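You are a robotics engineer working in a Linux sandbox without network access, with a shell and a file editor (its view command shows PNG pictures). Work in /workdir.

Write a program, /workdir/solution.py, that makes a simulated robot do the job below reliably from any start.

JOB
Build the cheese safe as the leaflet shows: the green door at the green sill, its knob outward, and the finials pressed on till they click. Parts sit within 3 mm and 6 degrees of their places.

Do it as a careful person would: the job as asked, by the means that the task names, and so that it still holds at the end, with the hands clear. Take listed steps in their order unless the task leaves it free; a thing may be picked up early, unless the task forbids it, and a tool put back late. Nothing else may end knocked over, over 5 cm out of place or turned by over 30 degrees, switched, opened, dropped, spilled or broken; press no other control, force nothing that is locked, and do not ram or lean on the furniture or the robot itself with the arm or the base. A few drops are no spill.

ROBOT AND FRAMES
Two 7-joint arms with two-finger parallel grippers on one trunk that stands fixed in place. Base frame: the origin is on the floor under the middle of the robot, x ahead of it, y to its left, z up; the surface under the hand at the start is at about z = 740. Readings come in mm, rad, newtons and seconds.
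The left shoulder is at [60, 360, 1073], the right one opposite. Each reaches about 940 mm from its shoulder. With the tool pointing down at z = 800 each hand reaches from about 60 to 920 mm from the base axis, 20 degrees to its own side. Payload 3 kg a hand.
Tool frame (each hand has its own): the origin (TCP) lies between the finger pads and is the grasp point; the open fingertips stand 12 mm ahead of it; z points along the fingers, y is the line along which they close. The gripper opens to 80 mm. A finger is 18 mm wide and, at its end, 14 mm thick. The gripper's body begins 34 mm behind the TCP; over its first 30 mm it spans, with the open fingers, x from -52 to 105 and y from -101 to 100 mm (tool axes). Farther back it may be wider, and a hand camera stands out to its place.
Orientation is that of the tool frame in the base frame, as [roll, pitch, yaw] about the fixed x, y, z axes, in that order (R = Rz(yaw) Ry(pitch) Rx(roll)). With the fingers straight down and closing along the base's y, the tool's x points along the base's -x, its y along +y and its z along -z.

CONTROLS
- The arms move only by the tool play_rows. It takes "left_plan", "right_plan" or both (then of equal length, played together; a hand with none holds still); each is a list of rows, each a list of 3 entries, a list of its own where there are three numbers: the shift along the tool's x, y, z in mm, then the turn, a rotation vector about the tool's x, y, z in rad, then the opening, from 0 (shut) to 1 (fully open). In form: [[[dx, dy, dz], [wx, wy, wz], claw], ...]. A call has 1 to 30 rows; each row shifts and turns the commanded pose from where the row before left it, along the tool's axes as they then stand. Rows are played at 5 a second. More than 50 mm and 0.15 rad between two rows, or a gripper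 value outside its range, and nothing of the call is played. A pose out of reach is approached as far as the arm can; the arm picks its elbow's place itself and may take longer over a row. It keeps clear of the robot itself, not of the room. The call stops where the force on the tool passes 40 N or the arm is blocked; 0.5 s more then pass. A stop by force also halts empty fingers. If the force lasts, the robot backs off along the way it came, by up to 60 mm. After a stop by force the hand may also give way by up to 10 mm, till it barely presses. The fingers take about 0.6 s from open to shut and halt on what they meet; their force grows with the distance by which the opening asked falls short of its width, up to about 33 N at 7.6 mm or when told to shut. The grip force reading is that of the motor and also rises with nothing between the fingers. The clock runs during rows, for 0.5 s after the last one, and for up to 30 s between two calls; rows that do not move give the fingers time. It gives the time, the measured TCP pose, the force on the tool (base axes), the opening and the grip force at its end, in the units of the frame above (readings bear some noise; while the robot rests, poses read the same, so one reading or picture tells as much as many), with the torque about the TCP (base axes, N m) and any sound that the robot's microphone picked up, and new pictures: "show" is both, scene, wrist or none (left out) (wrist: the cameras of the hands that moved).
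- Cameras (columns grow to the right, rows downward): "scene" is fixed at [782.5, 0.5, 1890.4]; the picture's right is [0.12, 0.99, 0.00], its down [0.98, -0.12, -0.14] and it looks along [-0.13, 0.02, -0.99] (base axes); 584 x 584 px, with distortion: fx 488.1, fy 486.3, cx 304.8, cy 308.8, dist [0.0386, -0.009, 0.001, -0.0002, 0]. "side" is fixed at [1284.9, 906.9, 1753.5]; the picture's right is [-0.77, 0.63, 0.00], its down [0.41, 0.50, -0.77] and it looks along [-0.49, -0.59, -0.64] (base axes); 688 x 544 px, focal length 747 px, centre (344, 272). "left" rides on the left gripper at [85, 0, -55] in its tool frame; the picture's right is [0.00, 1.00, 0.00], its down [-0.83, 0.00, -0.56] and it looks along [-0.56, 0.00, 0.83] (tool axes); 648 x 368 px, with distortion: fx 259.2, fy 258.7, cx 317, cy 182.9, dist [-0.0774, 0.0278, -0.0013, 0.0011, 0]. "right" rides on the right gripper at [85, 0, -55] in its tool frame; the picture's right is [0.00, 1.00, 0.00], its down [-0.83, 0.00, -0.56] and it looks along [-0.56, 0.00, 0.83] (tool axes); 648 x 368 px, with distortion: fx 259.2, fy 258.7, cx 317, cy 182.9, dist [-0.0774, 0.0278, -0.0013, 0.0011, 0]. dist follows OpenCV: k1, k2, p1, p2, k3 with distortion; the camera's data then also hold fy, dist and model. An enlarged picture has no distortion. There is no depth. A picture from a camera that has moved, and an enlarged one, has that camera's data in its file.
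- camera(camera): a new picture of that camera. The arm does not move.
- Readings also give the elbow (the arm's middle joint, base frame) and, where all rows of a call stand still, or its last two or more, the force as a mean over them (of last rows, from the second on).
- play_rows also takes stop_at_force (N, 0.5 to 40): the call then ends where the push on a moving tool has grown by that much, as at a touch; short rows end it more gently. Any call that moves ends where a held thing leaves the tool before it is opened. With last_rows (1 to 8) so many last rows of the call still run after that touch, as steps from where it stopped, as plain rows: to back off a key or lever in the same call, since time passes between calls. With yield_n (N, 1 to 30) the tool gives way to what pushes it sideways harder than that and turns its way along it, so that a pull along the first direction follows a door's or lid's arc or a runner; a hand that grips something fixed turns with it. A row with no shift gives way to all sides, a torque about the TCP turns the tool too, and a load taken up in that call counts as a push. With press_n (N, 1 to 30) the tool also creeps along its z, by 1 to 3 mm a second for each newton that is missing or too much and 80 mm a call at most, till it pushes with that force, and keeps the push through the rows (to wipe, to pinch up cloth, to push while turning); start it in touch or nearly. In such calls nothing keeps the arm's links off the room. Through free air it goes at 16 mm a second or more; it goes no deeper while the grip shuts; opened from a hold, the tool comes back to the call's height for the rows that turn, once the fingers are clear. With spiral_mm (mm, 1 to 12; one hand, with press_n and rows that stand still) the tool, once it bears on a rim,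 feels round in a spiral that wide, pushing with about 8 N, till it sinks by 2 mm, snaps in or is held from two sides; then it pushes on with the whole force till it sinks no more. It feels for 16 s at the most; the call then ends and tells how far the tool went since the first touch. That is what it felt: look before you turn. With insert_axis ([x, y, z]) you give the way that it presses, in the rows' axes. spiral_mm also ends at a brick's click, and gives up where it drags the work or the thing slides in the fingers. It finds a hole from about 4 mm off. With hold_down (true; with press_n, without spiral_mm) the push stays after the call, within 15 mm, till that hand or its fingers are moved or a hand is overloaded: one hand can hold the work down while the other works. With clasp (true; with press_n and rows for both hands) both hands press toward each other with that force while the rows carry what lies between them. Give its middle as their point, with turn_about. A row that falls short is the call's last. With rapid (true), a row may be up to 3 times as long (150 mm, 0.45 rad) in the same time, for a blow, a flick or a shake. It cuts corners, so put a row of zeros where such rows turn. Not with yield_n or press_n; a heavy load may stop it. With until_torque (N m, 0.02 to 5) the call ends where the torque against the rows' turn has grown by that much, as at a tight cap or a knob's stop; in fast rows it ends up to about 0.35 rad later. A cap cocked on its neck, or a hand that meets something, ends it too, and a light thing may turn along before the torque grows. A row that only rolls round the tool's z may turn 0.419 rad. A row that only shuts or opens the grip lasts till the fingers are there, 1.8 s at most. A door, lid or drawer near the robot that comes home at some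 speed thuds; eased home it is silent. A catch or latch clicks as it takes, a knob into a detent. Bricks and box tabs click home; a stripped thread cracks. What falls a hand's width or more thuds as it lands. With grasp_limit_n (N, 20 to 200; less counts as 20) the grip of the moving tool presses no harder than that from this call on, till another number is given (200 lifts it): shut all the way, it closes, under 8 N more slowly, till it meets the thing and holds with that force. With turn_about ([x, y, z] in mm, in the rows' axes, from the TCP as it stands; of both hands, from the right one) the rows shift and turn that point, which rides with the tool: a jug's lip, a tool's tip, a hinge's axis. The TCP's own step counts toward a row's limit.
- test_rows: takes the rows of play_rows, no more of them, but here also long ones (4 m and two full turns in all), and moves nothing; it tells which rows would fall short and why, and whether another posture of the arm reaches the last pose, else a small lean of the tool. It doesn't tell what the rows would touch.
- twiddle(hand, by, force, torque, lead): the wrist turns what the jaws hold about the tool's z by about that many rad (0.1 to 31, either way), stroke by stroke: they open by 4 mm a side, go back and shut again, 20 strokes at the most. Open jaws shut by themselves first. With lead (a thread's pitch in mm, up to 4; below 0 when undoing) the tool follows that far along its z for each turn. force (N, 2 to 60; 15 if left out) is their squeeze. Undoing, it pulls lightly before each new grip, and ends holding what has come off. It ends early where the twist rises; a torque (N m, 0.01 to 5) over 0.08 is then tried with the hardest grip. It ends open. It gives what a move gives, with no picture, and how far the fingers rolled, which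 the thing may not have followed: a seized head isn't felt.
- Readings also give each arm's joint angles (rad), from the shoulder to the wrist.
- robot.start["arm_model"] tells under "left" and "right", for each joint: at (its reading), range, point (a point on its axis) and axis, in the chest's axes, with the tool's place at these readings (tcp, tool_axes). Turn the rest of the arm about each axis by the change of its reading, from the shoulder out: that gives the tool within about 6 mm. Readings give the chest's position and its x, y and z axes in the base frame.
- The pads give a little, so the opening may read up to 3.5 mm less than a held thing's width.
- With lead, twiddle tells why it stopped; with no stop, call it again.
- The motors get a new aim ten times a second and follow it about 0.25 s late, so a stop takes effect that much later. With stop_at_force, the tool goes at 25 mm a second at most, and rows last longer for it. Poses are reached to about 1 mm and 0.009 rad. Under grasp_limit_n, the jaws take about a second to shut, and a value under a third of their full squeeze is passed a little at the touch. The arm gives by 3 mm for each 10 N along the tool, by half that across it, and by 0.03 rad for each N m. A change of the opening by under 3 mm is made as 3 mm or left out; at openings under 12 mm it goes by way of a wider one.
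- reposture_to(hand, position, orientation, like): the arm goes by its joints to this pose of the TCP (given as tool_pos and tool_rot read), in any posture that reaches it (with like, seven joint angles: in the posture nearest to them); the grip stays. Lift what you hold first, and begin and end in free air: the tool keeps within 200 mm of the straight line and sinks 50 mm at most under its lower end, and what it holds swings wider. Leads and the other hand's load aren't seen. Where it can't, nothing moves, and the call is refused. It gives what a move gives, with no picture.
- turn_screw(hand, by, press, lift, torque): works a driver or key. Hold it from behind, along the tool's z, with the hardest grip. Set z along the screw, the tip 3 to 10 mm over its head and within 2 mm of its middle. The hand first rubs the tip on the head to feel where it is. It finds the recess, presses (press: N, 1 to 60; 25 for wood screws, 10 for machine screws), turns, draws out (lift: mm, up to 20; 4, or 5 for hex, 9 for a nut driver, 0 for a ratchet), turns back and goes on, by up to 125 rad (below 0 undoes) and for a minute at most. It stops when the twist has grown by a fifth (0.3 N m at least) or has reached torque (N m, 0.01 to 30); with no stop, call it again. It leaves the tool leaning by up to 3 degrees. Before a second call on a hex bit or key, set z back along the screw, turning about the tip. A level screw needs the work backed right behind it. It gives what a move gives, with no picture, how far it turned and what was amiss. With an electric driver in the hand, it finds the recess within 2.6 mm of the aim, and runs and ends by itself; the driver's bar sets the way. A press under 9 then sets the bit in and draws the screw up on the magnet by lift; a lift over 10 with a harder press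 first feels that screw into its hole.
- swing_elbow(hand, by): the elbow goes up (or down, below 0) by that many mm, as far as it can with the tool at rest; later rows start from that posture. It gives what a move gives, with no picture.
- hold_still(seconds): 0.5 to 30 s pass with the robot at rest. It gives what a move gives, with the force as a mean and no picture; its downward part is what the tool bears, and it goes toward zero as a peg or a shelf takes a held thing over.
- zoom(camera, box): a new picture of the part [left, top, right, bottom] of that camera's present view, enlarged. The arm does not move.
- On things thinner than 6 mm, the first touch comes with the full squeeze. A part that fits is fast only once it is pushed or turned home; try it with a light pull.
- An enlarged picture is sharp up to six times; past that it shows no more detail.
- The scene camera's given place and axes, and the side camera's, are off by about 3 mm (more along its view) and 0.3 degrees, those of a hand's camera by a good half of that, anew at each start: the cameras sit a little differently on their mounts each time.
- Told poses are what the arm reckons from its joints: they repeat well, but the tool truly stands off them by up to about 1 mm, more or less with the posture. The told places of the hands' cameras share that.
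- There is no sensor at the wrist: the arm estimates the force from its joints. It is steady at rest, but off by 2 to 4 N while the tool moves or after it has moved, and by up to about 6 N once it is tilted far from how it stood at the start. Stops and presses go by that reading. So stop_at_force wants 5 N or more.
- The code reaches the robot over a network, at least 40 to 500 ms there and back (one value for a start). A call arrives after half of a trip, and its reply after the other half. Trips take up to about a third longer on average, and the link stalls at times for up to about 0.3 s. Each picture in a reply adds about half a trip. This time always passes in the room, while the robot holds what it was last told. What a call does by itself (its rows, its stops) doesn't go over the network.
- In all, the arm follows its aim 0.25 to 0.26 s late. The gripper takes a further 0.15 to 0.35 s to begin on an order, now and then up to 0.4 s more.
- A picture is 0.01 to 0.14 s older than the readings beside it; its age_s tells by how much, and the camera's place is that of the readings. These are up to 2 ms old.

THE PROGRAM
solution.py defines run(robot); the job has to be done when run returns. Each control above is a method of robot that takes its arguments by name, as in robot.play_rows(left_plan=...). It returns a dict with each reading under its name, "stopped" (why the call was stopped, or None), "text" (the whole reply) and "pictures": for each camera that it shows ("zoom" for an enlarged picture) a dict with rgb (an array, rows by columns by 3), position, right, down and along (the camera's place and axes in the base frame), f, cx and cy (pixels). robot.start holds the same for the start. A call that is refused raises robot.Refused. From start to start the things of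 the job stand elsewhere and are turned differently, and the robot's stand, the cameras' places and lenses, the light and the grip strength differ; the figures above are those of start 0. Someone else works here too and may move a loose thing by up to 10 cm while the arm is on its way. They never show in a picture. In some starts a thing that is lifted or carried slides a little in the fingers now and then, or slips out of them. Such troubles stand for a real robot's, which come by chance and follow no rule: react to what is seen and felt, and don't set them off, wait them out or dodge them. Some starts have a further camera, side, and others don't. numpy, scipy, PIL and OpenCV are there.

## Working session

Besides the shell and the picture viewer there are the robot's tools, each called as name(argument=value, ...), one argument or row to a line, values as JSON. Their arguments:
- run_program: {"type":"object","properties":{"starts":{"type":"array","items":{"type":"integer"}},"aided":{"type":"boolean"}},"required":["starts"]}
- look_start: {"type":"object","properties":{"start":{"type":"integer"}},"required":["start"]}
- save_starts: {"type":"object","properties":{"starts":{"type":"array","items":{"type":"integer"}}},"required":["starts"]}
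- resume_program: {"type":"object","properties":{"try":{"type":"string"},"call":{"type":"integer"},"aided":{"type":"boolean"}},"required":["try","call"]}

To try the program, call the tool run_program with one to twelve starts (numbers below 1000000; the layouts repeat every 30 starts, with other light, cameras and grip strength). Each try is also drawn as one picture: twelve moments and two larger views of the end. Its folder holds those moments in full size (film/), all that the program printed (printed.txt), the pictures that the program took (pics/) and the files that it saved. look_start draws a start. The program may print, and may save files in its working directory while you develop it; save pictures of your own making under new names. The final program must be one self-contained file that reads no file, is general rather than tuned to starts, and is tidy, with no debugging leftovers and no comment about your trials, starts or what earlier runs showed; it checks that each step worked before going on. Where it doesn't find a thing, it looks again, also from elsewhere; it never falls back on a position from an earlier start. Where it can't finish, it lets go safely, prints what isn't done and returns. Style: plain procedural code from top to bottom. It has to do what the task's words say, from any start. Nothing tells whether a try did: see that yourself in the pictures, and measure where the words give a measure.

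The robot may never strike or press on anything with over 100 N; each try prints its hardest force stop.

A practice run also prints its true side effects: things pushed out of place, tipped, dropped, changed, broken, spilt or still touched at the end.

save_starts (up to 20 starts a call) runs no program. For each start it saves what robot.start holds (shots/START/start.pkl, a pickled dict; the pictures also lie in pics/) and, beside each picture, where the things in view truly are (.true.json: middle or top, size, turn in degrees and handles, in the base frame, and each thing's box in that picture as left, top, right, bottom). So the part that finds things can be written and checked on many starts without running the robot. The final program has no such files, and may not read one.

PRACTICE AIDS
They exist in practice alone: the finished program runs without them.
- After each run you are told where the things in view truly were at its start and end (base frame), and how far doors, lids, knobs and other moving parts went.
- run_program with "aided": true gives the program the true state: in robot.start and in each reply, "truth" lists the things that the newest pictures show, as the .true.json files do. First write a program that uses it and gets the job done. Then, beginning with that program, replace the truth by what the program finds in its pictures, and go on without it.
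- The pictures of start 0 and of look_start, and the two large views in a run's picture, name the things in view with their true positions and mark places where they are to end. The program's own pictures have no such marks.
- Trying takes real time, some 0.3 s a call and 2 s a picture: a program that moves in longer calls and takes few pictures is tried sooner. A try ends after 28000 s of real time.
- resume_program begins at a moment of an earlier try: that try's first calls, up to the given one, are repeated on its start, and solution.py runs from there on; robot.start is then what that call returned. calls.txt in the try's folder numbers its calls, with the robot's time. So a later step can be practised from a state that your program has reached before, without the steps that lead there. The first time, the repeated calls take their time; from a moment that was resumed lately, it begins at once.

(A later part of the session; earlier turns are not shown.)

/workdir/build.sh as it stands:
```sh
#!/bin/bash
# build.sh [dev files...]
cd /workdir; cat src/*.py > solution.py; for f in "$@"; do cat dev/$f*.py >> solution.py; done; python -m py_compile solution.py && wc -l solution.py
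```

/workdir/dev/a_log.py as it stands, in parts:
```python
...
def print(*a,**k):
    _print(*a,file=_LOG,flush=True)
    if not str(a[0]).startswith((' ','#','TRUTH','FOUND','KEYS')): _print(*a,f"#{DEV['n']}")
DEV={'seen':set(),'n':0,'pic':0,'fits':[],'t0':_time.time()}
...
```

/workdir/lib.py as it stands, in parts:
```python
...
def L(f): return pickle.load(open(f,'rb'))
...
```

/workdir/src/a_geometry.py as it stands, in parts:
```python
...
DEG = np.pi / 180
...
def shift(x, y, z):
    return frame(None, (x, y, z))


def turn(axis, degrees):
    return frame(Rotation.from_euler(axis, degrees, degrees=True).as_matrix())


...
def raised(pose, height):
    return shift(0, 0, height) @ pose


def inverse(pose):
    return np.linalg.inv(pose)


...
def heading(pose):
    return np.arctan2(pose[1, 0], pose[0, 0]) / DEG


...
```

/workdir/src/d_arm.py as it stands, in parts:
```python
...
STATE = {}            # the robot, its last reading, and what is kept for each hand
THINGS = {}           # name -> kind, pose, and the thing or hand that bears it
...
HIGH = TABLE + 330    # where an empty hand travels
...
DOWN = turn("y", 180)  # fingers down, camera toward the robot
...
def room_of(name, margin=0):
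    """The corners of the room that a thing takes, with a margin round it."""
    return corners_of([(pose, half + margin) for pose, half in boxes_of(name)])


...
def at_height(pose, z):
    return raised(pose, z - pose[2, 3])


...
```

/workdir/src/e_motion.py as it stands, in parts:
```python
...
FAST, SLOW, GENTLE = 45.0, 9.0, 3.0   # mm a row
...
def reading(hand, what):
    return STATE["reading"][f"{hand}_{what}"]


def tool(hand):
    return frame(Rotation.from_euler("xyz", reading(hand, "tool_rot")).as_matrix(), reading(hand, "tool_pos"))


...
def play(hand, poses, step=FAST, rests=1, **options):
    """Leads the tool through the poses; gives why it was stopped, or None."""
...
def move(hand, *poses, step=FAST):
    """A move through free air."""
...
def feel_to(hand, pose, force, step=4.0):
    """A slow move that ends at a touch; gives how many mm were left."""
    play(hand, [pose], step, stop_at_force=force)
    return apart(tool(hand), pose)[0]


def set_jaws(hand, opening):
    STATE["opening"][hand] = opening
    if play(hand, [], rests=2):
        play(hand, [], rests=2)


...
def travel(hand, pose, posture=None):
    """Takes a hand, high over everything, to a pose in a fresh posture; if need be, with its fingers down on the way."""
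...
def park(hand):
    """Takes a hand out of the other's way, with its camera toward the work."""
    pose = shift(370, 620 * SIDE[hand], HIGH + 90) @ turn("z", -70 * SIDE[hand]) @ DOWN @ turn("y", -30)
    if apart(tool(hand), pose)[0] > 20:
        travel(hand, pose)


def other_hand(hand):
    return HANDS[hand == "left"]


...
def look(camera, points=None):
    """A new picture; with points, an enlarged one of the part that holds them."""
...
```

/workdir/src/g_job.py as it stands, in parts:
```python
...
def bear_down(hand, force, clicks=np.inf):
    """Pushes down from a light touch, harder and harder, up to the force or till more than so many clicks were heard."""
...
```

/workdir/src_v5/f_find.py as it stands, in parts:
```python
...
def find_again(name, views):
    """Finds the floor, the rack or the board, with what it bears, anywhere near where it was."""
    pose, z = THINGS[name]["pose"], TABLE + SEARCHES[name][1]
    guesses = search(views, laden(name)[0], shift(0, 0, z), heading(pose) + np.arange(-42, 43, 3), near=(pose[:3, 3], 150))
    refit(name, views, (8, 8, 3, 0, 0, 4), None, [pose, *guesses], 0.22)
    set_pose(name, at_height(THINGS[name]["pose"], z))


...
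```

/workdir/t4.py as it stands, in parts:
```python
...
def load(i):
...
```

run_program(
  starts=[1,2,9,29],
  aided=true,
)

```text
start 1: the program ran to its end; ended at 675 s after 329 calls; force stops 0; side effects: none; picture: runs/029_start1/film.png
truly, at the start (base frame, mm): cheese safe floor middle [650.0, -121.0, 752.0], turned 96.0 degrees; grooved post middle [775.0, -295.0, 844.0], turned 90.0 degrees; grooved post middle [705.0, -295.0, 844.0], turned 180.0 degrees; grooved post middle [635.0, -295.0, 844.0], turned 90.0 degrees; grooved post middle [565.0, -295.0, 844.0], turned 0.0 degrees; gauze door middle [781.0, -435.0, 821.0], turned 90.0 degrees; gauze panel middle [705.0, -435.0, 821.0], turned 90.0 degrees; gauze panel middle [635.0, -435.0, 821.0], turned 90.0 degrees; gauze panel middle [565.0, -435.0, 821.0], turned 90.0 degrees; cheese safe roof middle [642.0, 141.0, 789.0], turned 92.0 degrees; wooden finial middle [793.0, 56.0, 768.0], turned 92.0 degrees; wooden finial middle [791.0, 116.0, 768.0], turned 92.0 degrees; wooden finial middle [789.0, 176.0, 768.0], turned 92.0 degrees; wooden finial middle [787.0, 236.0, 768.0], turned 92.0 degrees; leaflet middle [396.0, 208.0, 873.0], turned 91.0 degrees; roof board middle [672.0, 142.0, 751.0], turned 92.0 degrees
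truly, at the end (base frame, mm): cheese safe floor middle [650.0, -121.0, 752.0], turned 96.0 degrees; grooved post middle [579.0, -209.0, 842.0], turned 6.0 degrees; grooved post middle [561.0, -50.0, 842.0], turned -84.0 degrees; grooved post middle [720.0, -32.0, 842.0], turned -175.0 degrees; grooved post middle [738.0, -191.0, 842.0], turned 98.0 degrees; gauze door middle [787.0, -436.0, 820.0], turned 90.0 degrees; gauze panel middle [705.0, -435.0, 821.0], turned 90.0 degrees; gauze panel middle [635.0, -435.0, 821.0], turned 90.0 degrees; gauze panel middle [565.0, -435.0, 821.0], turned 90.0 degrees; cheese safe roof middle [642.0, 141.0, 789.0], turned 92.0 degrees; wooden finial middle [793.0, 56.0, 768.0], turned 92.0 degrees; wooden finial middle [791.0, 116.0, 768.0], turned 92.0 degrees; wooden finial middle [789.0, 176.0, 768.0], turned 92.0 degrees; wooden finial middle [787.0, 236.0, 768.0], turned 92.0 degrees; checked napkin middle [452.0, -534.0, 765.0], its own corners [[430.0, -532.0, 752.0], [431.0, -419.0, 744.0], [450.0, -647.0, 772.0], [417.0, -595.0, 740.0]], 19% lying open
DROP post 2 13 [ 720.  -32. 1112.] #30
Taking stock again: the post 2 slipped out of the fingers #32
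DROP post 3 2 [ 674. -242. 1111.] #83
Taking stock again: the post 3 slipped out of the fingers #85
DROP post 4 7 [ 754. -235. 1111.] #161
Taking stock again: the post 4 slipped out of the fingers #163
DROP post 1 11 [ 713. -207. 1109.] #256
Taking stock again: the post 1 slipped out of the fingers #258
Not in place: panel 1, panel 2, panel 3, door, roof, finial 1, finial 2, finial 3, finial 4 #329
calls 329 sim 675.0 real 719 #329

start 2: the program ran to its end; ended at 1247 s after 564 calls; force stops 3, the hardest at 40 N; side effects: none; picture: runs/029_start2/film.png
truly, at the start (base frame, mm): cheese safe floor middle [754.0, 20.0, 752.0], turned -90.0 degrees; grooved post middle [775.0, -145.0, 844.0], turned 90.0 degrees; grooved post middle [705.0, -145.0, 844.0], turned 180.0 degrees; grooved post middle [635.0, -145.0, 844.0], turned 90.0 degrees; grooved post middle [565.0, -145.0, 844.0], turned 0.0 degrees; gauze door middle [781.0, -285.0, 821.0], turned 90.0 degrees; gauze panel middle [705.0, -285.0, 821.0], turned 90.0 degrees; gauze panel middle [635.0, -285.0, 821.0], turned 90.0 degrees; gauze panel middle [565.0, -285.0, 821.0], turned 90.0 degrees; cheese safe roof middle [640.0, 305.0, 789.0], turned 90.0 degrees; wooden finial middle [776.0, 201.0, 764.0], turned -42.0 degrees; wooden finial middle [788.0, 275.0, 768.0], turned 90.0 degrees; wooden finial middle [788.0, 335.0, 768.0], turned 90.0 degrees; wooden finial middle [788.0, 395.0, 768.0], turned 90.0 degrees; leaflet middle [398.0, 369.0, 873.0], turned 89.0 degrees; copper jam pan middle [470.0, -860.0, 905.0], turned 90.0 degrees
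truly, at the end (base frame, mm): cheese safe floor middle [655.0, 31.0, 752.0], turned -91.0 degrees; grooved post middle [733.0, -51.0, 842.0], turned 90.0 degrees; grooved post middle [576.0, 112.0, 842.0], turned -92.0 degrees; grooved post middle [736.0, 109.0, 842.0], turned 179.0 degrees; grooved post middle [573.0, -48.0, 842.0], turned -1.0 degrees; gauze door middle [780.0, -285.0, 821.0], turned 90.0 degrees; gauze panel middle [705.0, -285.0, 821.0], turned 90.0 degrees; gauze panel middle [635.0, -285.0, 821.0], turned 90.0 degrees; gauze panel middle [572.0, -286.0, 821.0], turned 90.0 degrees; cheese safe roof middle [640.0, 305.0, 789.0], turned 90.0 degrees; wooden finial middle [776.0, 201.0, 764.0], turned -42.0 degrees; wooden finial middle [788.0, 275.0, 768.0], turned 90.0 degrees; wooden finial middle [788.0, 335.0, 768.0], turned 90.0 degrees; wooden finial middle [788.0, 395.0, 768.0], turned 90.0 degrees; copper jam pan middle [470.0, -860.0, 905.0], turned 90.0 degrees; leaflet middle [398.0, 369.0, 873.0], turned 89.0 degrees
DROP post 4 12 [ 752.  -67. 1110.] #90
Taking stock again: the post 4 slipped out of the fingers #92
Taking stock again: the post 4 was not found #126
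DROP post 2 11 [ 582.  -63. 1111.] #190
Taking stock again: the post 2 slipped out of the fingers #192
DROP post 3 2 [ 677.  -90. 1111.] #302
Taking stock again: the post 3 slipped out of the fingers #304
SLID post #364 s0.47 d[-5.0, 0.7, 1.1] r[1.6, 3.1, -0.5] #364
DROP post 1 9 [ 570.  -76. 1110.] #432
Taking stock again: the post 1 slipped out of the fingers #434
Not in place: panel 1, panel 2, panel 3, door, roof, finial 1, finial 2, finial 3, finial 4 #564
calls 564 sim 1245.6 real 1511 #564

start 9: the program ran to its end; ended at 1132 s after 499 calls; force stops 0; side effects: none; picture: runs/029_start9/film.png
truly, at the start (base frame, mm): cheese safe floor middle [629.0, -66.0, 752.0], turned -179.0 degrees; grooved post middle [775.0, -245.0, 844.0], turned 90.0 degrees; grooved post middle [705.0, -245.0, 844.0], turned 180.0 degrees; grooved post middle [635.0, -245.0, 844.0], turned 90.0 degrees; grooved post middle [565.0, -245.0, 844.0], turned 0.0 degrees; gauze door middle [781.0, -385.0, 821.0], turned 90.0 degrees; gauze panel middle [705.0, -385.0, 821.0], turned 90.0 degrees; gauze panel middle [635.0, -385.0, 821.0], turned 90.0 degrees; gauze panel middle [565.0, -385.0, 821.0], turned 90.0 degrees; cheese safe roof middle [640.0, 205.0, 789.0], turned 90.0 degrees; wooden finial middle [788.0, 115.0, 768.0], turned 90.0 degrees; wooden finial middle [788.0, 175.0, 768.0], turned 90.0 degrees; wooden finial middle [800.0, 218.0, 764.0], turned -99.0 degrees; wooden finial middle [788.0, 295.0, 768.0], turned 90.0 degrees; checked napkin middle [452.0, -484.0, 765.0], its own corners [[430.0, -482.0, 752.0], [431.0, -369.0, 744.0], [450.0, -597.0, 772.0], [417.0, -545.0, 740.0]], 19% lying open; leaflet middle [402.0, 265.0,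 873.0], turned 90.0 degrees
truly, at the end (base frame, mm): cheese safe floor middle [629.0, -66.0, 752.0], turned -179.0 degrees; grooved post middle [547.0, 12.0, 842.0], turned -88.0 degrees; grooved post middle [711.0, -144.0, 842.0], turned 91.0 degrees; grooved post middle [551.0, -148.0, 842.0], turned 91.0 degrees; grooved post middle [661.0, -308.0, 780.0], turned 61.0 degrees; gauze door middle [781.0, -385.0, 821.0], turned 90.0 degrees; gauze panel middle [705.0, -385.0, 821.0], turned 90.0 degrees; gauze panel middle [635.0, -385.0, 821.0], turned 90.0 degrees; gauze panel middle [565.0, -385.0, 821.0], turned 90.0 degrees; cheese safe roof middle [640.0, 205.0, 789.0], turned 90.0 degrees; wooden finial middle [788.0, 115.0, 768.0], turned 90.0 degrees; wooden finial middle [788.0, 175.0, 768.0], turned 90.0 degrees; wooden finial middle [800.0, 218.0, 764.0], turned -99.0 degrees; wooden finial middle [788.0, 295.0, 768.0], turned 90.0 degrees; checked napkin middle [452.0, -484.0, 765.0], its own corners [[430.0, -482.0, 752.0], [431.0, -369.0, 744.0], [450.0, -597.0, 772.0], [417.0, -545.0, 740.0]], 19% lying open; copper jam pan middle [470.0, -960.0, 905.0], turned 90.0 degrees
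DROP post 4 9 [ 612.  -62. 1112.] #31
Taking stock again: the post 4 slipped out of the fingers #33
DROP post 2 1 [ 645. -208. 1111.] #106
Taking stock again: the post 2 slipped out of the fingers #108
DROP post 1 9 [ 670. -172. 1110.] #220
Taking stock again: the post 1 slipped out of the fingers #222
DROP post 3 2 [ 707. -223. 1109.] #274
Taking stock again: the post 3 slipped out of the fingers #276
Taking stock again: the left hand did not get where it should: it fell short #345
Taking stock again: there is no way to take the next part #410
Taking stock again: there is no way to take the next part #429
Taking stock again: there is no way to take the next part #443
Taking stock again: there is no way to take the next part #457
Taking stock again: there is no way to take the next part #471
Taking stock again: there is no way to take the next part #485
Taking stock again: there is no way to take the next part #499
Not in place: post 1, panel 1, panel 2, panel 3, door, roof, finial 1, finial 2, finial 3, finial 4 #499
calls 499 sim 1124.7 real 1186 #499

start 29: the program ran to its end; ended at 1013 s after 401 calls; force stops 0; side effects: none; picture: runs/029_start29/film.png
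truly, at the start (base frame, mm): cheese safe floor middle [716.0, 10.0, 752.0], turned -93.0 degrees; grooved post middle [575.0, 195.0, 844.0], turned -90.0 degrees; grooved post middle [645.0, 195.0, 844.0], turned 0.0 degrees; grooved post middle [715.0, 195.0, 844.0], turned -90.0 degrees; grooved post middle [785.0, 195.0, 844.0], turned 180.0 degrees; gauze door middle [569.0, 335.0, 821.0], turned -90.0 degrees; gauze panel middle [645.0, 335.0, 821.0], turned -90.0 degrees; gauze panel middle [715.0, 335.0, 821.0], turned -90.0 degrees; gauze panel middle [785.0, 335.0, 821.0], turned -90.0 degrees; cheese safe roof middle [705.0, -257.0, 789.0], turned -89.0 degrees; wooden finial middle [564.0, -114.0, 752.0], turned 92.0 degrees; wooden finial middle [557.0, -229.0, 768.0], turned -89.0 degrees; wooden finial middle [555.0, -269.0, 764.0], turned 175.0 degrees; wooden finial middle [567.0, -328.0, 764.0], turned -154.0 degrees; roof board middle [675.0, -258.0, 751.0], turned -89.0 degrees
truly, at the end (base frame, mm): cheese safe floor middle [650.0, 18.0, 752.0], turned -89.0 degrees; grooved post middle [570.0, -63.0, 842.0], turned 1.0 degrees; grooved post middle [731.0, -61.0, 842.0], turned 91.0 degrees; grooved post middle [728.0, 99.0, 842.0], turned -179.0 degrees; grooved post middle [676.0, 213.0, 779.0], turned 11.0 degrees; gauze door middle [569.0, 337.0, 821.0], turned -90.0 degrees; gauze panel middle [639.0, 337.0, 821.0], turned -90.0 degrees; gauze panel middle [714.0, 336.0, 821.0], turned -90.0 degrees; gauze panel middle [784.0, 336.0, 821.0], turned -90.0 degrees; cheese safe roof middle [705.0, -257.0, 789.0], turned -89.0 degrees; wooden finial middle [564.0, -114.0, 752.0], turned 92.0 degrees; wooden finial middle [557.0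, -229.0, 768.0], turned -89.0 degrees; wooden finial middle [555.0, -269.0, 764.0], turned 175.0 degrees; wooden finial middle [567.0, -328.0, 764.0], turned -154.0 degrees
DROP post 4 6 [ 653.   67. 1111.] #48
Taking stock again: the post 4 slipped out of the fingers #50
DROP post 2 13 [ 728.   98. 1111.] #140
Taking stock again: the post 2 slipped out of the fingers #142
Taking stock again: the post 3 is not where it was #187
DROP post 1 3 [ 724.  167. 1109.] #289
Taking stock again: the post 1 slipped out of the fingers #291
Taking stock again: there is no way to take the next part #331
Taking stock again: there is no way to take the next part #345
Taking stock again: there is no way to take the next part #359
Taking stock again: there is no way to take the next part #373
Taking stock again: there is no way to take the next part #387
Taking stock again: there is no way to take the next part #401
Not in place: post 1, panel 1, panel 2, panel 3, door, roof, finial 1, finial 2, finial 3, finial 4 #401
calls 401 sim 1003.9 real 1002 #401
```

```bash
cd /workdir && python - <<'EOF'
from lib import *
C=L('runs/029_start2/calls.pkl')
for i,(n,k,r) in enumerate(C[:75]):
    h='right' if 'right_plan' in k else 'left'
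    if n=='play_rows' and r[h+'_tool_pos'][2]<785: print(i+1,h,len(k[h+'_plan']),np.sum([x[0] for x in k[h+'_plan']],0).round(1),r[h+'_tool_pos'],r[h+'_force'],r[h+'_torque'],(r['stopped'] or '')[:50])
EOF
grep "floor" runs/029_start2/log.txt | head -12 | cut -c1-150
for s in 9 29; do grep "TRUTH at stock" runs/029_start$s/log.txt | tail -1 | cut -c1-330; grep "FOUND" runs/029_start$s/log.txt | tail -1 | grep -o "post [0-9].*"; ls runs/029_start$s/things*; done
```

```text
23 right 9 [ 0.1 -0.  21.1] [734.8, 21.4, 776.1] [0.3, 0.7, -0.7] [-0.02, -0.18, 0.01] stopped in row 8 (right hand): the force on the to
24 right 3 [0. 0. 2.] [735.0, 21.7, 776.1] [0.2, 0.4, 2.0] [-0.04, -0.05, 0.02] 
25 right 3 [0. 0. 2.] [735.0, 21.6, 776.0] [0.4, 1.4, 4.5] [-0.09, -0.01, 0.01] 
26 right 3 [0. 0. 2.] [735.0, 21.7, 776.0] [-1.5, 0.2, 8.1] [-0.1, 0.03, 0.03] 
27 right 3 [0. 0. 2.] [735.0, 21.7, 776.0] [-3.2, -0.8, 11.5] [-0.12, 0.06, 0.0] 
28 right 3 [0. 0. 2.] [735.2, 21.8, 776.0] [-4.7, -1.5, 14.7] [-0.14, 0.09, -0.01] 
29 right 22 [-119.7  -11.1    0.2] [675.4, 26.4, 776.2] [-0.1, 0.5, 0.3] [0.05, -0.04, -0.05] stopped in row 13 (right hand): the force on the t
38 right 8 [ 0.1 -0.1 20.9] [651.2, 28.2, 776.1] [0.1, 0.5, -0.5] [-0.06, -0.1, -0.08] stopped in row 7 (right hand): the force on the to
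39 right 3 [0. 0. 2.] [651.5, 28.3, 776.0] [-0.5, -0.3, 3.8] [-0.06, -0.01, -0.08] 
40 right 3 [0. 0. 2.] [652.1, 28.4, 776.1] [-1.6, -0.1, 7.1] [-0.17, -0.01, 0.0] 
41 right 3 [0. 0. 2.] [652.1, 28.4, 776.1] [-0.7, -0.1, 10.1] [-0.19, 0.03, 0.0] 
42 right 3 [0. 0. 2.] [652.1, 28.4, 776.0] [-2.4, -1.3, 14.0] [-0.21, 0.08, -0.01] 
43 right 3 [0. 0. 2.] [652.1, 28.4, 776.0] [-4.1, -2.6, 17.7] [-0.23, 0.09, 0.0] 
44 right 14 [-6.5 72.1 -0. ] [621.6, 32.1, 777.7] [0.8, 1.1, 0.0] [-0.01, 0.03, -0.02] stopped in row 8 (right hand): the force on the to
53 right 8 [-0.2 -0.  20.9] [640.2, 30.1, 776.0] [0.3, -0.5, -0.6] [0.17, 0.12, 0.11] stopped in row 7 (right hand): the force on the to
54 right 3 [-0. -0.  2.] [640.3, 30.3, 775.9] [-0.9, -0.9, 3.5] [0.08, 0.11, 0.07] 
55 right 3 [-0. -0.  2.] [640.3, 30.3, 776.0] [0.9, 0.8, 0.0] [-0.04, 0.17, 0.06] stopped in row 3 (right hand): the force on the to
56 right 12 [61.5  3.4  0.4] [578.8, 37.0, 776.5] [0.7, -0.6, -1.7] [0.26, -0.02, 0.08] 
65 right 8 [-0. -0. 21.] [642.0, 27.5, 776.0] [0.3, 1.2, -0.2] [-0.09, 0.07, 0.08] stopped in row 8 (right hand): the force on the to
66 right 3 [0. 0. 2.] [642.1, 27.5, 776.0] [-1.0, 0.2, 3.2] [-0.12, 0.1, 0.09] 
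67 right 3 [0. 0. 2.] [642.7, 27.3, 776.2] [-1.5, -0.8, 8.1] [-0.07, 0.18, 0.11] 
68 right 3 [0. 0. 2.] [642.7, 27.3, 776.1] [-0.4, -0.5, 10.9] [-0.09, 0.24, 0.11] 
69 right 3 [0. 0. 2.] [642.7, 27.3, 776.1] [-2.0, -1.8, 14.8] [-0.12, 0.29, 0.1] 
70 right 3 [0. 0. 2.] [642.7, 27.3, 776.1] [-3.6, -3.0, 18.7] [-0.13, 0.32, 0.1] 
71 right 12 [-3.9 61.4 -0. ] [585.6, 34.8, 775.3] [4.9, -1.9, 13.7] [-0.11, -0.43, -0.03] 
    find floor (0.53, 1.0)
FOUND floor [752.2, 19.8, 764.0] y-179.6 l0.0; roof [639.0, 304.7, 762.0] y-0.1 l0.0; rack [669.6, -244.8, 740.0] y0.1 l0.0; board [670.2, 304.7, 740.
    fit2 floor* [8] s0.67 d[-2.2, 0.2, 0.2] r[-0.0, -0.0, 0.3] -> [754.4, 19.6, 764.2] y-179.3 l0.0
    fit3 floor* [9] s0.64 d[-13.5, -0.5, 0.7] r[-0.0, -0.0, 0.0] -> [708.1, 24.6, 764.7] y-179.7 l0.0
    fit4 floor* [10] s0.68 d[1.3, 0.7, 0.3] r[-0.0, -0.0, -0.0] -> [706.8, 23.8, 764.3] y-179.7 l0.0
    fit5 floor* [11] s0.66 d[-19.1, 10.8, -0.0] r[-0.0, -0.0, -5.9] -> [695.5, 16.8, 764.0] y174.3 l0.0
    fit6 floor* [12] s0.44 d[0.7, -0.7, 0.1] r[-0.0, -0.0, -0.2] -> [694.9, 17.5, 764.1] y174.1 l0.0
      true#56 floor [696, 18, 752] -96
    fit7 floor* [13] s0.54 d[-59.9, 12.1, 0.3] r[0.0, -0.0, -5.8] -> [694.4, 17.6, 764.3] y174.1 l0.0
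    fit8 floor* [14] s0.67 d[-0.6, 0.8, -0.1] r[-0.0, -0.0, 0.1] -> [694.9, 16.8, 763.9] y174.2 l0.0
    fit9 floor* [15] s0.63 d[-36.3, 6.6, 0.6] r[-0.0, -0.0, -3.6] -> [675.1, 23.4, 764.6] y176.6 l0.0
    fit11 floor* [19, 20, 21, 22, 23, 24] s0.44 d[0.7, -1.0, 0.7] r[0.0, 0.0, -0.1] -> [674.5, 24.4, 764.7] y176.5 l0.0
TRUTH at stock floor [629, -66, 752] -179; post [547, 12, 842] -88; post [711, -144, 842] 91; post [551, -148, 842] 91; post [661, -308, 780] 61 t90; door [781, -385, 821] 90; panel [705, -385, 821] 90; panel [635, -385, 821] 90; panel [565, -385, 821] 90; roof [640, 205, 789] 90; finial [788, 115, 768] 90; finial [788, 175, 768
post 1 [673.7, -230.9, 780.0] y0.0 l90.0
runs/029_start9/things1.pkl
runs/029_start9/things10.pkl
runs/029_start9/things11.pkl
runs/029_start9/things2.pkl
runs/029_start9/things3.pkl
runs/029_start9/things4.pkl
runs/029_start9/things5.pkl
runs/029_start9/things6.pkl
runs/029_start9/things7.pkl
runs/029_start9/things8.pkl
runs/029_start9/things9.pkl
TRUTH at stock floor [650, 18, 752] -89; post [570, -63, 842] 1; post [731, -61, 842] 91; post [728, 99, 842] -179; post [676, 213, 779] 11 t88; door [569, 337, 821] -90; panel [639, 337, 821] -90 t5; panel [714, 336, 821] -90; panel [784, 336, 821] -90; roof [705, -257, 789] -89; finial [564, -114, 752] 92 t90; finial [557, -22
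post 1 [691.1, 135.9, 780.0] y11.2 l90.0
runs/029_start29/things1.pkl
runs/029_start29/things2.pkl
runs/029_start29/things3.pkl
runs/029_start29/things4.pkl
runs/029_start29/things5.pkl
runs/029_start29/things6.pkl
runs/029_start29/things7.pkl
runs/029_start29/things8.pkl
runs/029_start29/things9.pkl
```

```bash
cd /workdir && grep -l "press_n" runs/*/log.txt; for f in $(grep -l "press_n" runs/*/calls.pkl); do python - <<EOF
import pickle,numpy as np
C=pickle.load(open('$f','rb'))
for i,(n,k,r) in enumerate(C):
    if 'press_n' in k and 'spiral_mm' not in k:
        h='right' if 'right_plan' in k else 'left'
        s=np.sum([x[0] for x in k[h+'_plan']],0)
        if r[h+'_tool_pos'][2]<790 and abs(s).max()>5: print('$f'[5:17],i+1,h,k['press_n'],len(k[h+'_plan']),s.round(),r[h+'_tool_pos'],r[h+'_tool_rot'][2],r[h+'_width'],r[h+'_force'],'STOP' if r['stopped'] else '')
EOF
done 2>/dev/null; python - <<'EOF'
import json,glob,numpy as np
for s in range(30):
    t=[x for f in glob.glob(f'/workdir/shots/{s}/pics/*.true.json') for x in (lambda t:t if isinstance(t,list) else t['things'])(json.load(open(f)))]
    f=[x for x in t if 'floor' in x['name']]; p=[x for x in t if 'post' in x['name']]
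    print(s,f[0]['centre'][:2],f[0]['yaw'],'postx',min(x['centre'][0] for x in p),max(x['centre'][0] for x in p),p[0]['centre'][1],end=' | ' if s%2==0 else '\n')
EOF
```

```text
runs/013_start2/log.txt
runs/023_start6/log.txt
runs/024_start2/log.txt
runs/025_start6/log.txt
runs/027_start2/log.txt
014_start3/c 23 right 15 16 [11. 73.  1.] [638.4, 30.4, 776.1] -1.569 79.8 [2.1, 2.1, 16.3] 
018_start18/ 24 left 15 22 [102.   2.   0.] [601.2, 80.4, 775.8] 3.135 79.7 [0.5, 0.6, 14.5] 
018_start3/c 23 right 15 16 [10. 73.  1.] [639.2, 31.1, 776.1] -1.579 79.4 [3.9, 1.6, 15.9] 
018_start6/c 23 left 15 21 [ 98. -10.   2.] [604.7, 75.7, 776.2] 3.135 79.8 [5.8, -0.4, 14.1] 
019_start18/ 24 left 20 22 [101.   3.   0.] [605.0, 80.7, 775.6] 3.14 79.4 [4.4, -0.1, 21.4] 
023_start6/c 23 left 20 21 [ 98. -10.  -1.] [696.5, 80.7, 776.6] 3.088 80.1 [-0.3, 0.5, 1.9] STOP
024_start2/c 24 left 20 25 [119.  12.  -0.] [749.6, 19.7, 777.2] -3.131 80.1 [1.0, -0.7, 1.7] STOP
025_start18/ 24 left 15 22 [101.   3.  -0.] [605.9, 79.6, 775.9] -3.14 79.9 [4.9, -1.6, 15.9] 
025_start3/c 23 right 15 16 [11. 73. -2.] [639.6, 30.5, 775.0] -1.571 80.2 [7.5, -0.5, 14.2] 
025_start6/c 23 left 15 21 [ 98. -10.  -1.] [700.0, 82.5, 776.2] 3.084 80.1 [1.5, 0.4, -0.5] STOP
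025_start6/c 34 left 15 21 [ 97. -11.   0.] [676.2, 78.8, 776.2] 3.1 80.1 [1.6, 0.4, -0.4] STOP
025_start6/c 45 left 18 19 [87. -8. -0.] [603.7, 73.8, 776.2] 3.133 80.1 [5.1, -2.3, 19.0] 
027_start2/c 25 right 15 26 [-120.  -12.   -0.] [657.9, 28.6, 776.1] 0.016 63.9 [-0.3, 1.0, -0.9] STOP
027_start2/c 36 right 15 13 [60.  3.  0.] [622.3, 33.1, 776.2] -3.137 63.9 [-0.6, -0.1, 0.2] STOP
0 [612.0, 49.0] 96.0 postx 515.0 725.0 -145.0 | 1 [650.0, -121.0] 96.0 postx 565.0 775.0 -295.0
2 [754.0, 20.0] -90.0 postx 565.0 775.0 -145.0 | 3 [709.0, 44.0] -174.0 postx 565.0 775.0 -145.0
4 [528.0, -60.0] 94.0 postx 465.0 675.0 -245.0 | 5 [623.0, 27.0] 88.0 postx 465.0 675.0 -145.0
6 [698.0, 83.0] -3.0 postx 515.0 725.0 -95.0 | 7 [580.0, -104.0] -4.0 postx 465.0 675.0 -295.0
8 [701.0, 41.0] -180.0 postx 515.0 725.0 -145.0 | 9 [629.0, -66.0] -179.0 postx 565.0 775.0 -245.0
10 [602.0, 22.0] -92.0 postx 515.0 725.0 -145.0 | 11 [622.0, 29.0] 176.0 postx 465.0 675.0 -145.0
12 [557.0, -118.0] 82.0 postx 465.0 675.0 -295.0 | 13 [675.0, -110.0] 102.0 postx 465.0 675.0 -295.0
14 [581.0, 33.0] 101.0 postx 465.0 675.0 -145.0 | 15 [545.0, -34.0] 89.0 postx 465.0 675.0 -195.0
16 [705.0, -62.0] 98.0 postx 565.0 775.0 -245.0 | 17 [638.0, -10.0] 0.0 postx 515.0 725.0 -195.0
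18 [702.0, 80.0] -87.0 postx 515.0 725.0 -95.0 | 19 [580.0, 39.0] 82.0 postx 515.0 725.0 -145.0
20 [696.0, 31.0] 11.0 postx 515.0 725.0 -145.0 | 21 [646.0, -110.0] 97.0 postx 565.0 775.0 -295.0
22 [663.0, 35.0] 104.0 postx 515.0 725.0 -145.0 | 23 [730.0, 93.0] -82.0 postx 565.0 775.0 -95.0
24 [637.0, -22.0] 89.0 postx 515.0 725.0 -195.0 | 25 [657.0, -30.0] -178.0 postx 565.0 775.0 -195.0
26 [628.0, 84.0] 90.0 postx 515.0 725.0 -95.0 | 27 [738.0, -65.0] 0.0 postx 565.0 775.0 -245.0
28 [696.0, 25.0] 96.0 postx 565.0 775.0 -145.0 | 29 [716.0, 10.0] -93.0 postx 575.0 785.0 195.0
```

```bash
cd /workdir && cat > dev/y_exp.py <<'EOF'
def build():
    hand='right' if THINGS['floor']['pose'][1,3]<45 else 'left'
    park(other_hand(hand)); STATE['opening'][hand]=64
    start=THINGS['floor']['pose']; DEV['quiet']=True
    for tilt,yaw,opening in ((0,0,64),(12,0,64),(-12,0,64),(12,90,64),(25,0,64),(3,0,64),(0,0,0),(12,0,0)):
      STATE['opening'][hand]=opening; set_jaws(hand,opening)
      for d in (-70,70):
        floor=THINGS['floor']['pose']; goal=shift(start[0,3]-10+min(d,0)-floor[0,3],start[1,3]-floor[1,3],0)
        g=shift(*floor[:3,3]+[-10,0,12*np.cos(tilt*DEG)+9*abs(np.sin(tilt*DEG))])@turn('z',yaw)@DOWN@turn('y',-tilt)
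        try:
            if d<0: travel(hand,at_height(shift(-60,0,0)@g,HIGH))
            move(hand,raised(g,15),step=30)
            feel_to(hand,raised(g,-6),6,GENTLE); n0=len(DEV['calls'])
            bear_down(hand,14); F=reading(hand,'force'); before=tool(hand)
            play(hand,[goal@STATE['aim'][hand]],step=6); moved=tool(hand)[:3,3]-before[:3,3]; F2=reading(hand,'force')
            stops=sum(bool(c[2]['stopped']) for c in DEV['calls'][n0:])
            play(hand,[raised(STATE['aim'][hand],35)],step=SLOW); move(hand,raised(STATE['aim'][hand],140))
            find_again('floor',[look(hand,room_of('floor',80))])
            print('R',tilt,yaw,opening,'want',goal[0,3].round(),'tool',moved[0].round(),'floor',(THINGS['floor']['pose'][:2,3]-floor[:2,3]).round(),round(heading(inverse(floor)@THINGS['floor']['pose'])),F,F2,'STOP' if stops else '')
        except Trouble as e: print('T',tilt,e)
EOF
./build.sh a c y
```

```text
2061 solution.py
```

run_program(
  starts=[2,6],
)

```text
start 2: the program ran to its end; ended at 363 s after 193 calls; force stops 7, the hardest at 42 N; side effects: none; picture: runs/030_start2/film.png
truly, at the start (base frame, mm): cheese safe floor middle [754.0, 20.0, 752.0], turned -90.0 degrees; grooved post middle [775.0, -145.0, 844.0], turned 90.0 degrees; grooved post middle [705.0, -145.0, 844.0], turned 180.0 degrees; grooved post middle [635.0, -145.0, 844.0], turned 90.0 degrees; grooved post middle [565.0, -145.0, 844.0], turned 0.0 degrees; gauze door middle [781.0, -285.0, 821.0], turned 90.0 degrees; gauze panel middle [705.0, -285.0, 821.0], turned 90.0 degrees; gauze panel middle [635.0, -285.0, 821.0], turned 90.0 degrees; gauze panel middle [565.0, -285.0, 821.0], turned 90.0 degrees; cheese safe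 roof middle [640.0, 305.0, 789.0], turned 90.0 degrees; wooden finial middle [776.0, 201.0, 764.0], turned -42.0 degrees; wooden finial middle [788.0, 275.0, 768.0], turned 90.0 degrees; wooden finial middle [788.0, 335.0, 768.0], turned 90.0 degrees; wooden finial middle [788.0, 395.0, 768.0], turned 90.0 degrees; leaflet middle [398.0, 369.0, 873.0], turned 89.0 degrees; copper jam pan middle [470.0, -860.0, 905.0], turned 90.0 degrees
truly, at the end (base frame, mm): cheese safe floor middle [700.0, 19.0, 752.0], turned -102.0 degrees; grooved post middle [775.0, -145.0, 844.0], turned 90.0 degrees; grooved post middle [705.0, -145.0, 844.0], turned 180.0 degrees; grooved post middle [635.0, -145.0, 844.0], turned 90.0 degrees; grooved post middle [565.0, -145.0, 844.0], turned 0.0 degrees; gauze door middle [781.0, -285.0, 821.0], turned 90.0 degrees; gauze panel middle [705.0, -285.0, 821.0], turned 90.0 degrees; gauze panel middle [635.0, -285.0, 821.0], turned 90.0 degrees; gauze panel middle [565.0, -285.0, 821.0], turned 90.0 degrees; cheese safe roof middle [640.0, 305.0, 789.0], turned 90.0 degrees; wooden finial middle [776.0, 201.0, 764.0], turned -42.0 degrees; wooden finial middle [788.0, 275.0, 768.0], turned 90.0 degrees; wooden finial middle [788.0, 335.0, 768.0], turned 90.0 degrees; wooden finial middle [788.0, 395.0, 768.0], turned 90.0 degrees; copper jam pan middle [470.0, -860.0, 905.0], turned 90.0 degrees; leaflet middle [398.0, 369.0, 873.0], turned 89.0 degrees
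R 0 0 64 want -80.0 tool -76.0 floor [-65.   2.] 0 [-5.4, -1.8, 16.1] [5.0, 1.9, 12.5]  #30
R 0 0 64 want 55.0 tool 56.0 floor [44. -4.] -1 [-5.3, -1.6, 14.3] [-1.2, -0.2, 12.5]  #40
R 12 0 64 want -58.0 tool -55.0 floor [-29.   0.] -5 [-5.1, -2.9, 15.1] [5.6, -0.3, 17.0]  #54
R 12 0 64 want 40.0 tool 14.0 floor [8. 0.] 0 [-3.0, -1.3, 17.2] [-0.6, 1.2, -0.5] STOP #65
R -12 0 64 want -37.0 tool -33.0 floor [-10.   1.] 0 [-5.9, -4.1, 16.0] [6.1, -3.1, 13.9]  #79
R -12 0 64 want 43.0 tool 33.0 floor [5. 0.] 0 [-3.4, -2.3, 14.8] [-6.1, -1.2, 11.9]  #89
T 12 the right hand cannot rise #91
R 12 90 64 want 37.0 tool 37.0 floor [ 3. -1.] 0 [-3.2, -2.1, 16.0] [-5.9, -2.4, 13.1]  #101
R 25 0 64 want -35.0 tool -32.0 floor [-23.   1.] -4 [-2.3, -3.7, 14.8] [4.8, -2.0, 15.7]  #115
R 25 0 64 want 58.0 tool 57.0 floor [33.  1.] 1 [-3.2, -3.1, 15.4] [-5.5, -0.2, 13.9]  #126
R 3 0 64 want -46.0 tool -43.0 floor [-35.   1.] 0 [-2.8, -1.4, 15.7] [5.9, -1.2, 12.6]  #140
R 3 0 64 want 59.0 tool 60.0 floor [ 1. -0.] 0 [-3.5, -1.3, 9.4] [0.2, 0.3, -1.4] STOP #147
R 0 0 0 want -12.0 tool -8.0 floor [-8. -4.] -3 [-4.9, -2.9, 16.9] [5.5, -1.0, 13.4]  #161
R 0 0 0 want 66.0 tool 66.0 floor [ 2. -0.] 0 [-0.4, 1.0, -0.6] [-0.3, 1.0, -1.2] STOP #168
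R 12 0 0 want -5.0 tool -3.0 floor [-0.  0.] 0 [-5.6, -1.8, 17.6] [3.4, -2.0, 8.9]  #180
R 12 0 0 want 65.0 tool 38.0 floor [22.  0.] 0 [-7.6, -4.8, 17.1] [-0.1, 0.7, 0.9] STOP #189
Not in place: post 1, post 2, post 3, post 4, panel 1, panel 2, panel 3, door, roof, finial 1, finial 2, finial 3, finial 4 #193
calls 193 sim 362.6 real 333 #193

start 6: the program ran to its end; ended at 217 s after 126 calls; force stops 6, the hardest at 40 N; side effects: none; picture: runs/030_start6/film.png
truly, at the start (base frame, mm): cheese safe floor middle [698.0, 83.0, 752.0], turned -3.0 degrees; grooved post middle [725.0, -95.0, 844.0], turned 90.0 degrees; grooved post middle [655.0, -95.0, 844.0], turned 180.0 degrees; grooved post middle [585.0, -95.0, 844.0], turned 90.0 degrees; grooved post middle [515.0, -95.0, 844.0], turned 0.0 degrees; gauze door middle [731.0, -235.0, 821.0], turned 90.0 degrees; gauze panel middle [655.0, -235.0, 821.0], turned 90.0 degrees; gauze panel middle [585.0, -235.0, 821.0], turned 90.0 degrees; gauze panel middle [515.0, -235.0, 821.0], turned 90.0 degrees; cheese safe roof middle [589.0, 347.0, 789.0], turned 93.0 degrees; wooden finial middle [743.0, 219.0, 756.0], turned -84.0 degrees; wooden finial middle [752.0, 286.0, 764.0], turned -48.0 degrees; wooden finial middle [735.0, 386.0, 768.0], turned 93.0 degrees; wooden finial middle [731.0, 446.0, 768.0], turned 93.0 degrees; leaflet middle [343.0, 420.0, 873.0], turned 90.0 degrees; panel board middle [620.0, -195.0, 754.0], turned 90.0 degrees
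truly, at the end (base frame, mm): cheese safe floor middle [650.0, 81.0, 752.0], turned -2.0 degrees; grooved post middle [725.0, -95.0, 844.0], turned 90.0 degrees; grooved post middle [655.0, -95.0, 844.0], turned 180.0 degrees; grooved post middle [585.0, -95.0, 844.0], turned 90.0 degrees; grooved post middle [515.0, -95.0, 844.0], turned 0.0 degrees; gauze door middle [731.0, -235.0, 821.0], turned 90.0 degrees; gauze panel middle [655.0, -235.0, 821.0], turned 90.0 degrees; gauze panel middle [585.0, -235.0, 821.0], turned 90.0 degrees; gauze panel middle [515.0, -235.0, 821.0], turned 90.0 degrees; cheese safe roof middle [589.0, 347.0, 789.0], turned 93.0 degrees; wooden finial middle [743.0, 219.0, 756.0], turned -84.0 degrees; wooden finial middle [752.0, 286.0, 764.0], turned -48.0 degrees; wooden finial middle [735.0, 386.0, 768.0], turned 93.0 degrees; wooden finial middle [731.0, 446.0, 768.0], turned 93.0 degrees; copper jam pan middle [420.0, -810.0, 905.0], turned 90.0 degrees; roof board middle [619.0, 349.0, 751.0], turned 93.0 degrees
R 0 0 64 want -80.0 tool -77.0 floor [-64.  -1.] 0 [-4.8, 0.7, 15.7] [3.2, -0.8, 13.6]  #28
R 0 0 64 want 54.0 tool 54.0 floor [42.  1.] 0 [-4.6, 0.9, 17.7] [-7.3, 0.4, 14.1]  #38
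R 12 0 64 want -58.0 tool -54.0 floor [-20.  -1.] 1 [-3.5, 1.0, 14.3] [4.3, -0.1, 13.3]  #51
R 12 0 64 want 32.0 tool 32.0 floor [-2.  0.] 0 [-0.7, -0.5, 1.4] [-1.3, -0.5, -0.5] STOP #58
R -12 0 64 want -36.0 tool -32.0 floor [-4. -1.] 0 [-5.8, 2.0, 15.2] [3.0, -0.9, 12.1]  #71
R -12 0 64 want 38.0 tool 4.0 floor [1. 0.] 0 [-4.9, 0.9, 14.5] [-0.3, -0.6, -1.5] STOP #82
R 12 90 64 want -32.0 tool -31.0 floor [-1.  1.] 0 [-2.8, 2.0, 14.6] [1.8, -1.3, 15.7]  #95
T 12 the left hand did not get where it should: it fell short #105
T 25 the left hand cannot rise #107
T 25 the left hand did not get where it should: it fell short #109
T 3 the left hand cannot rise #111
T 3 the left hand did not get where it should: it fell short #113
T 0 the left hand cannot rise #115
T 0 the left hand did not get where it should: it fell short #117
T 12 the left hand cannot rise #119
T 12 the left hand did not get where it should: it fell short #121
While drawing back: the left hand cannot rise #126
Not in place: post 1, post 2, post 3, post 4, panel 1, panel 2, panel 3, door, roof, finial 1, finial 2, finial 3, finial 4 #126
calls 126 sim 217.1 real 197 #126
```

```bash
cd /workdir && rm dev/y_exp.py; grep -A9 "^R 12 90" runs/030_start6/log.txt | cut -c1-330; python - <<'EOF'
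from lib import *
C=L('runs/030_start6/calls.pkl')
for i,(n,k,r) in enumerate(C):
    if 82<i<108 and 'left_tool_pos' in r: print(i+1,n,r['left_tool_pos'],r['left_joint angles'])
EOF
grep -B3 -A6 "fell short" runs/029_start9/log.txt | cut -c1-300
```

```text
R 12 90 64 want -32.0 tool -31.0 floor [-1.  1.] 0 [-2.8, 2.0, 14.6] [1.8, -1.3, 15.7] 
    #97 l [638.2, 82.5, 778.4] F[-0.9, -0.5, 0.3] w63.9 {'stop_at_force': 6} | stopped in row 7 (left hand): TOUCH
    #104 l [677.9, 84.5, 910.7] F[-0.8, -1.1, -0.5] w63.9 {} | left hand out of reach, approached as far as the arm can: row 4 (row 4: joint 7 at its end (1 is at the shoulder); short by 35.0 mm and 0.0 rad)
    #105 l [678.8, 85.1, 919.1] F[-0.9, -1.4, -1.9] w63.9 {} | left hand out of reach, approached as far as the arm can: row 1 (row 1: joint 7 at its end (1 is at the shoulder); short by 26.0 mm and 0.017 rad)
T 12 the left hand did not get where it should: it fell short
    #107 l [678.6, 85.0, 930.8] F[-0.7, -0.2, -2.1] w63.9 {} | left hand out of reach, approached as far as the arm can: row 1 (row 1: joint 7 at its end (1 is at the shoulder); short by 24.0 mm and 0.0 rad)
T 25 the left hand cannot rise
    #108 l [678.6, 84.9, 930.9] F[-0.5, 0.0, -2.2] w63.9 {} | left hand out of reach, approached as far as the arm can: row 1 (row 1: joint 7 at its end (1 is at the shoulder); short by 11.0 mm and 0.122 rad)
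    #109 l [678.6, 84.9, 930.8] F[-0.5, -0.1, -2.1] w63.9 {} | left hand out of reach, approached as far as the arm can: row 1 (row 1: joint 7 at its end (1 is at the shoulder); short by 11.0 mm and 0.122 rad)
T 25 the left hand did not get where it should: it fell short
84 play_rows [644.3, 80.1, 1070.5] [0.284, 0.443, 0.175, 1.431, 0.016, 1.459, 0.447]
85 reposture_to [579.2, 81.1, 1070.2] [-0.611, 0.799, 1.532, 1.751, -0.916, 1.599, -3.644]
86 play_rows [638.5, 81.2, 791.1] [-0.347, 1.164, 1.072, 1.653, -1.25, 1.272, -3.58]
87 play_rows [639.3, 80.8, 779.4] [-0.335, 1.176, 1.051, 1.644, -1.262, 1.251, -3.574]
88 play_rows [639.9, 80.9, 778.3] [-0.333, 1.18, 1.049, 1.641, -1.26, 1.251, -3.576]
89 play_rows [640.4, 80.7, 778.3] [-0.332, 1.18, 1.049, 1.639, -1.26, 1.251, -3.578]
90 play_rows [640.4, 80.7, 778.3] [-0.333, 1.18, 1.049, 1.639, -1.26, 1.25, -3.578]
91 play_rows [640.4, 80.7, 778.3] [-0.333, 1.18, 1.047, 1.639, -1.26, 1.25, -3.58]
92 play_rows [609.2, 80.3, 778.1] [-0.372, 1.138, 1.056, 1.758, -1.262, 1.218, -3.515]
93 play_rows [607.2, 81.5, 805.1] [-0.403, 1.103, 1.103, 1.78, -1.236, 1.257, -3.524]
94 play_rows [606.7, 81.7, 944.8] [-0.501, 0.929, 1.307, 1.78, -1.054, 1.424, -3.604]
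96 play_rows [638.5, 82.8, 792.1] [-0.351, 1.15, 1.061, 1.663, -1.241, 1.255, -3.581]
97 play_rows [638.2, 82.5, 778.4] [-0.337, 1.168, 1.04, 1.655, -1.251, 1.236, -3.576]
98 play_rows [638.4, 82.6, 778.3] [-0.337, 1.168, 1.04, 1.653, -1.251, 1.236, -3.578]
99 play_rows [638.9, 82.6, 778.2] [-0.337, 1.168, 1.038, 1.651, -1.25, 1.236, -3.58]
100 play_rows [639.0, 82.5, 778.2] [-0.337, 1.168, 1.038, 1.651, -1.25, 1.234, -3.581]
101 play_rows [639.2, 82.5, 778.2] [-0.337, 1.168, 1.038, 1.651, -1.25, 1.232, -3.581]
102 play_rows [678.5, 80.9, 778.4] [-0.314, 1.304, 1.121, 1.475, -1.34, 1.342, -3.651]
103 play_rows [677.8, 82.1, 805.0] [-0.349, 1.3, 1.194, 1.497, -1.361, 1.408, -3.644]
104 play_rows [677.9, 84.5, 910.7] [-0.428, 1.417, 1.552, 1.499, -1.52, 1.745, -3.643]
105 play_rows [678.8, 85.1, 919.1] [-0.426, 1.431, 1.581, 1.492, -1.538, 1.775, -3.646]
106 play_rows [678.7, 84.9, 919.1] [-0.426, 1.431, 1.581, 1.492, -1.536, 1.775, -3.646]
107 play_rows [678.6, 85.0, 930.8] [-0.422, 1.436, 1.611, 1.485, -1.543, 1.805, -3.641]
108 play_rows [678.6, 84.9, 930.9] [-0.422, 1.435, 1.611, 1.485, -1.543, 1.805, -3.641]
    fit75 postH [108, 109] s0.52 d[-0.4, -0.1, 1.7] r[0.5, 0.1, 0.2] -> [569.9, -17.7, 1130.0] y-59.0 l45.0
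    #344 l [688.1, 27.1, 1109.6] F[-0.2, -1.3, -0.8] w23.8 {} | left hand out of reach, approached as far as the arm can: row 3 (row 3: the arm is stretched; short by 30.0 mm and 0.0 rad)
    #345 l [689.2, 26.4, 1107.0] F[-0.7, -1.9, 0.7] w23.8 {} | left hand out of reach, approached as far as the arm can: row 1 (row 1: the arm is stretched; short by 27.0 mm and 0.0 rad)
Taking stock again: the left hand did not get where it should: it fell short
    #347 l [689.0, 26.4, 912.4] F[-1.0, 0.8, 1.6] w23.8 {'stop_at_force': 6} | stopped in row 22 (left hand): TOUCH
    fit76 comb* [110, 111, 112, 113, 114, 115] s0.44 d[-0.2, 0.1, 0.4] r[-0.0, -0.0, -0.2] -> [629.6, -65.4, 764.4] y91.3 l0.0
    fit77 comb* [110, 111, 112, 113, 114, 115] s0.45 d[0.4, -0.1, 0.3] r[-0.0, 0.0, -0.0] -> [670.3, -345.0, 740.3] y-0.2 l0.0
    fit78 comb* [110, 111, 112, 113, 114, 115] s0.42 d[-0.4, 0.5, 0.2] r[0.0, 0.0, 0.1] -> [670.0, 205.8, 740.2] y0.1 l0.0
    fit79 post* [116, 117, 118, 119, 120, 121, 122, 123, 124] s0.47 d[2.0, 0.2, -1.6] r[-179.6, 2.5, -0.1] -> [687.0, 26.5, 915.9] y179.7 l179.8
    fit80 post* [116, 117, 118, 119, 120, 121, 122, 123, 124] s0.49 d[-0.0, -0.1, 0.0] r[0.2, 0.1, -89.9] -> [687.0, 25.8, 775.9] y89.8 l0.4
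```

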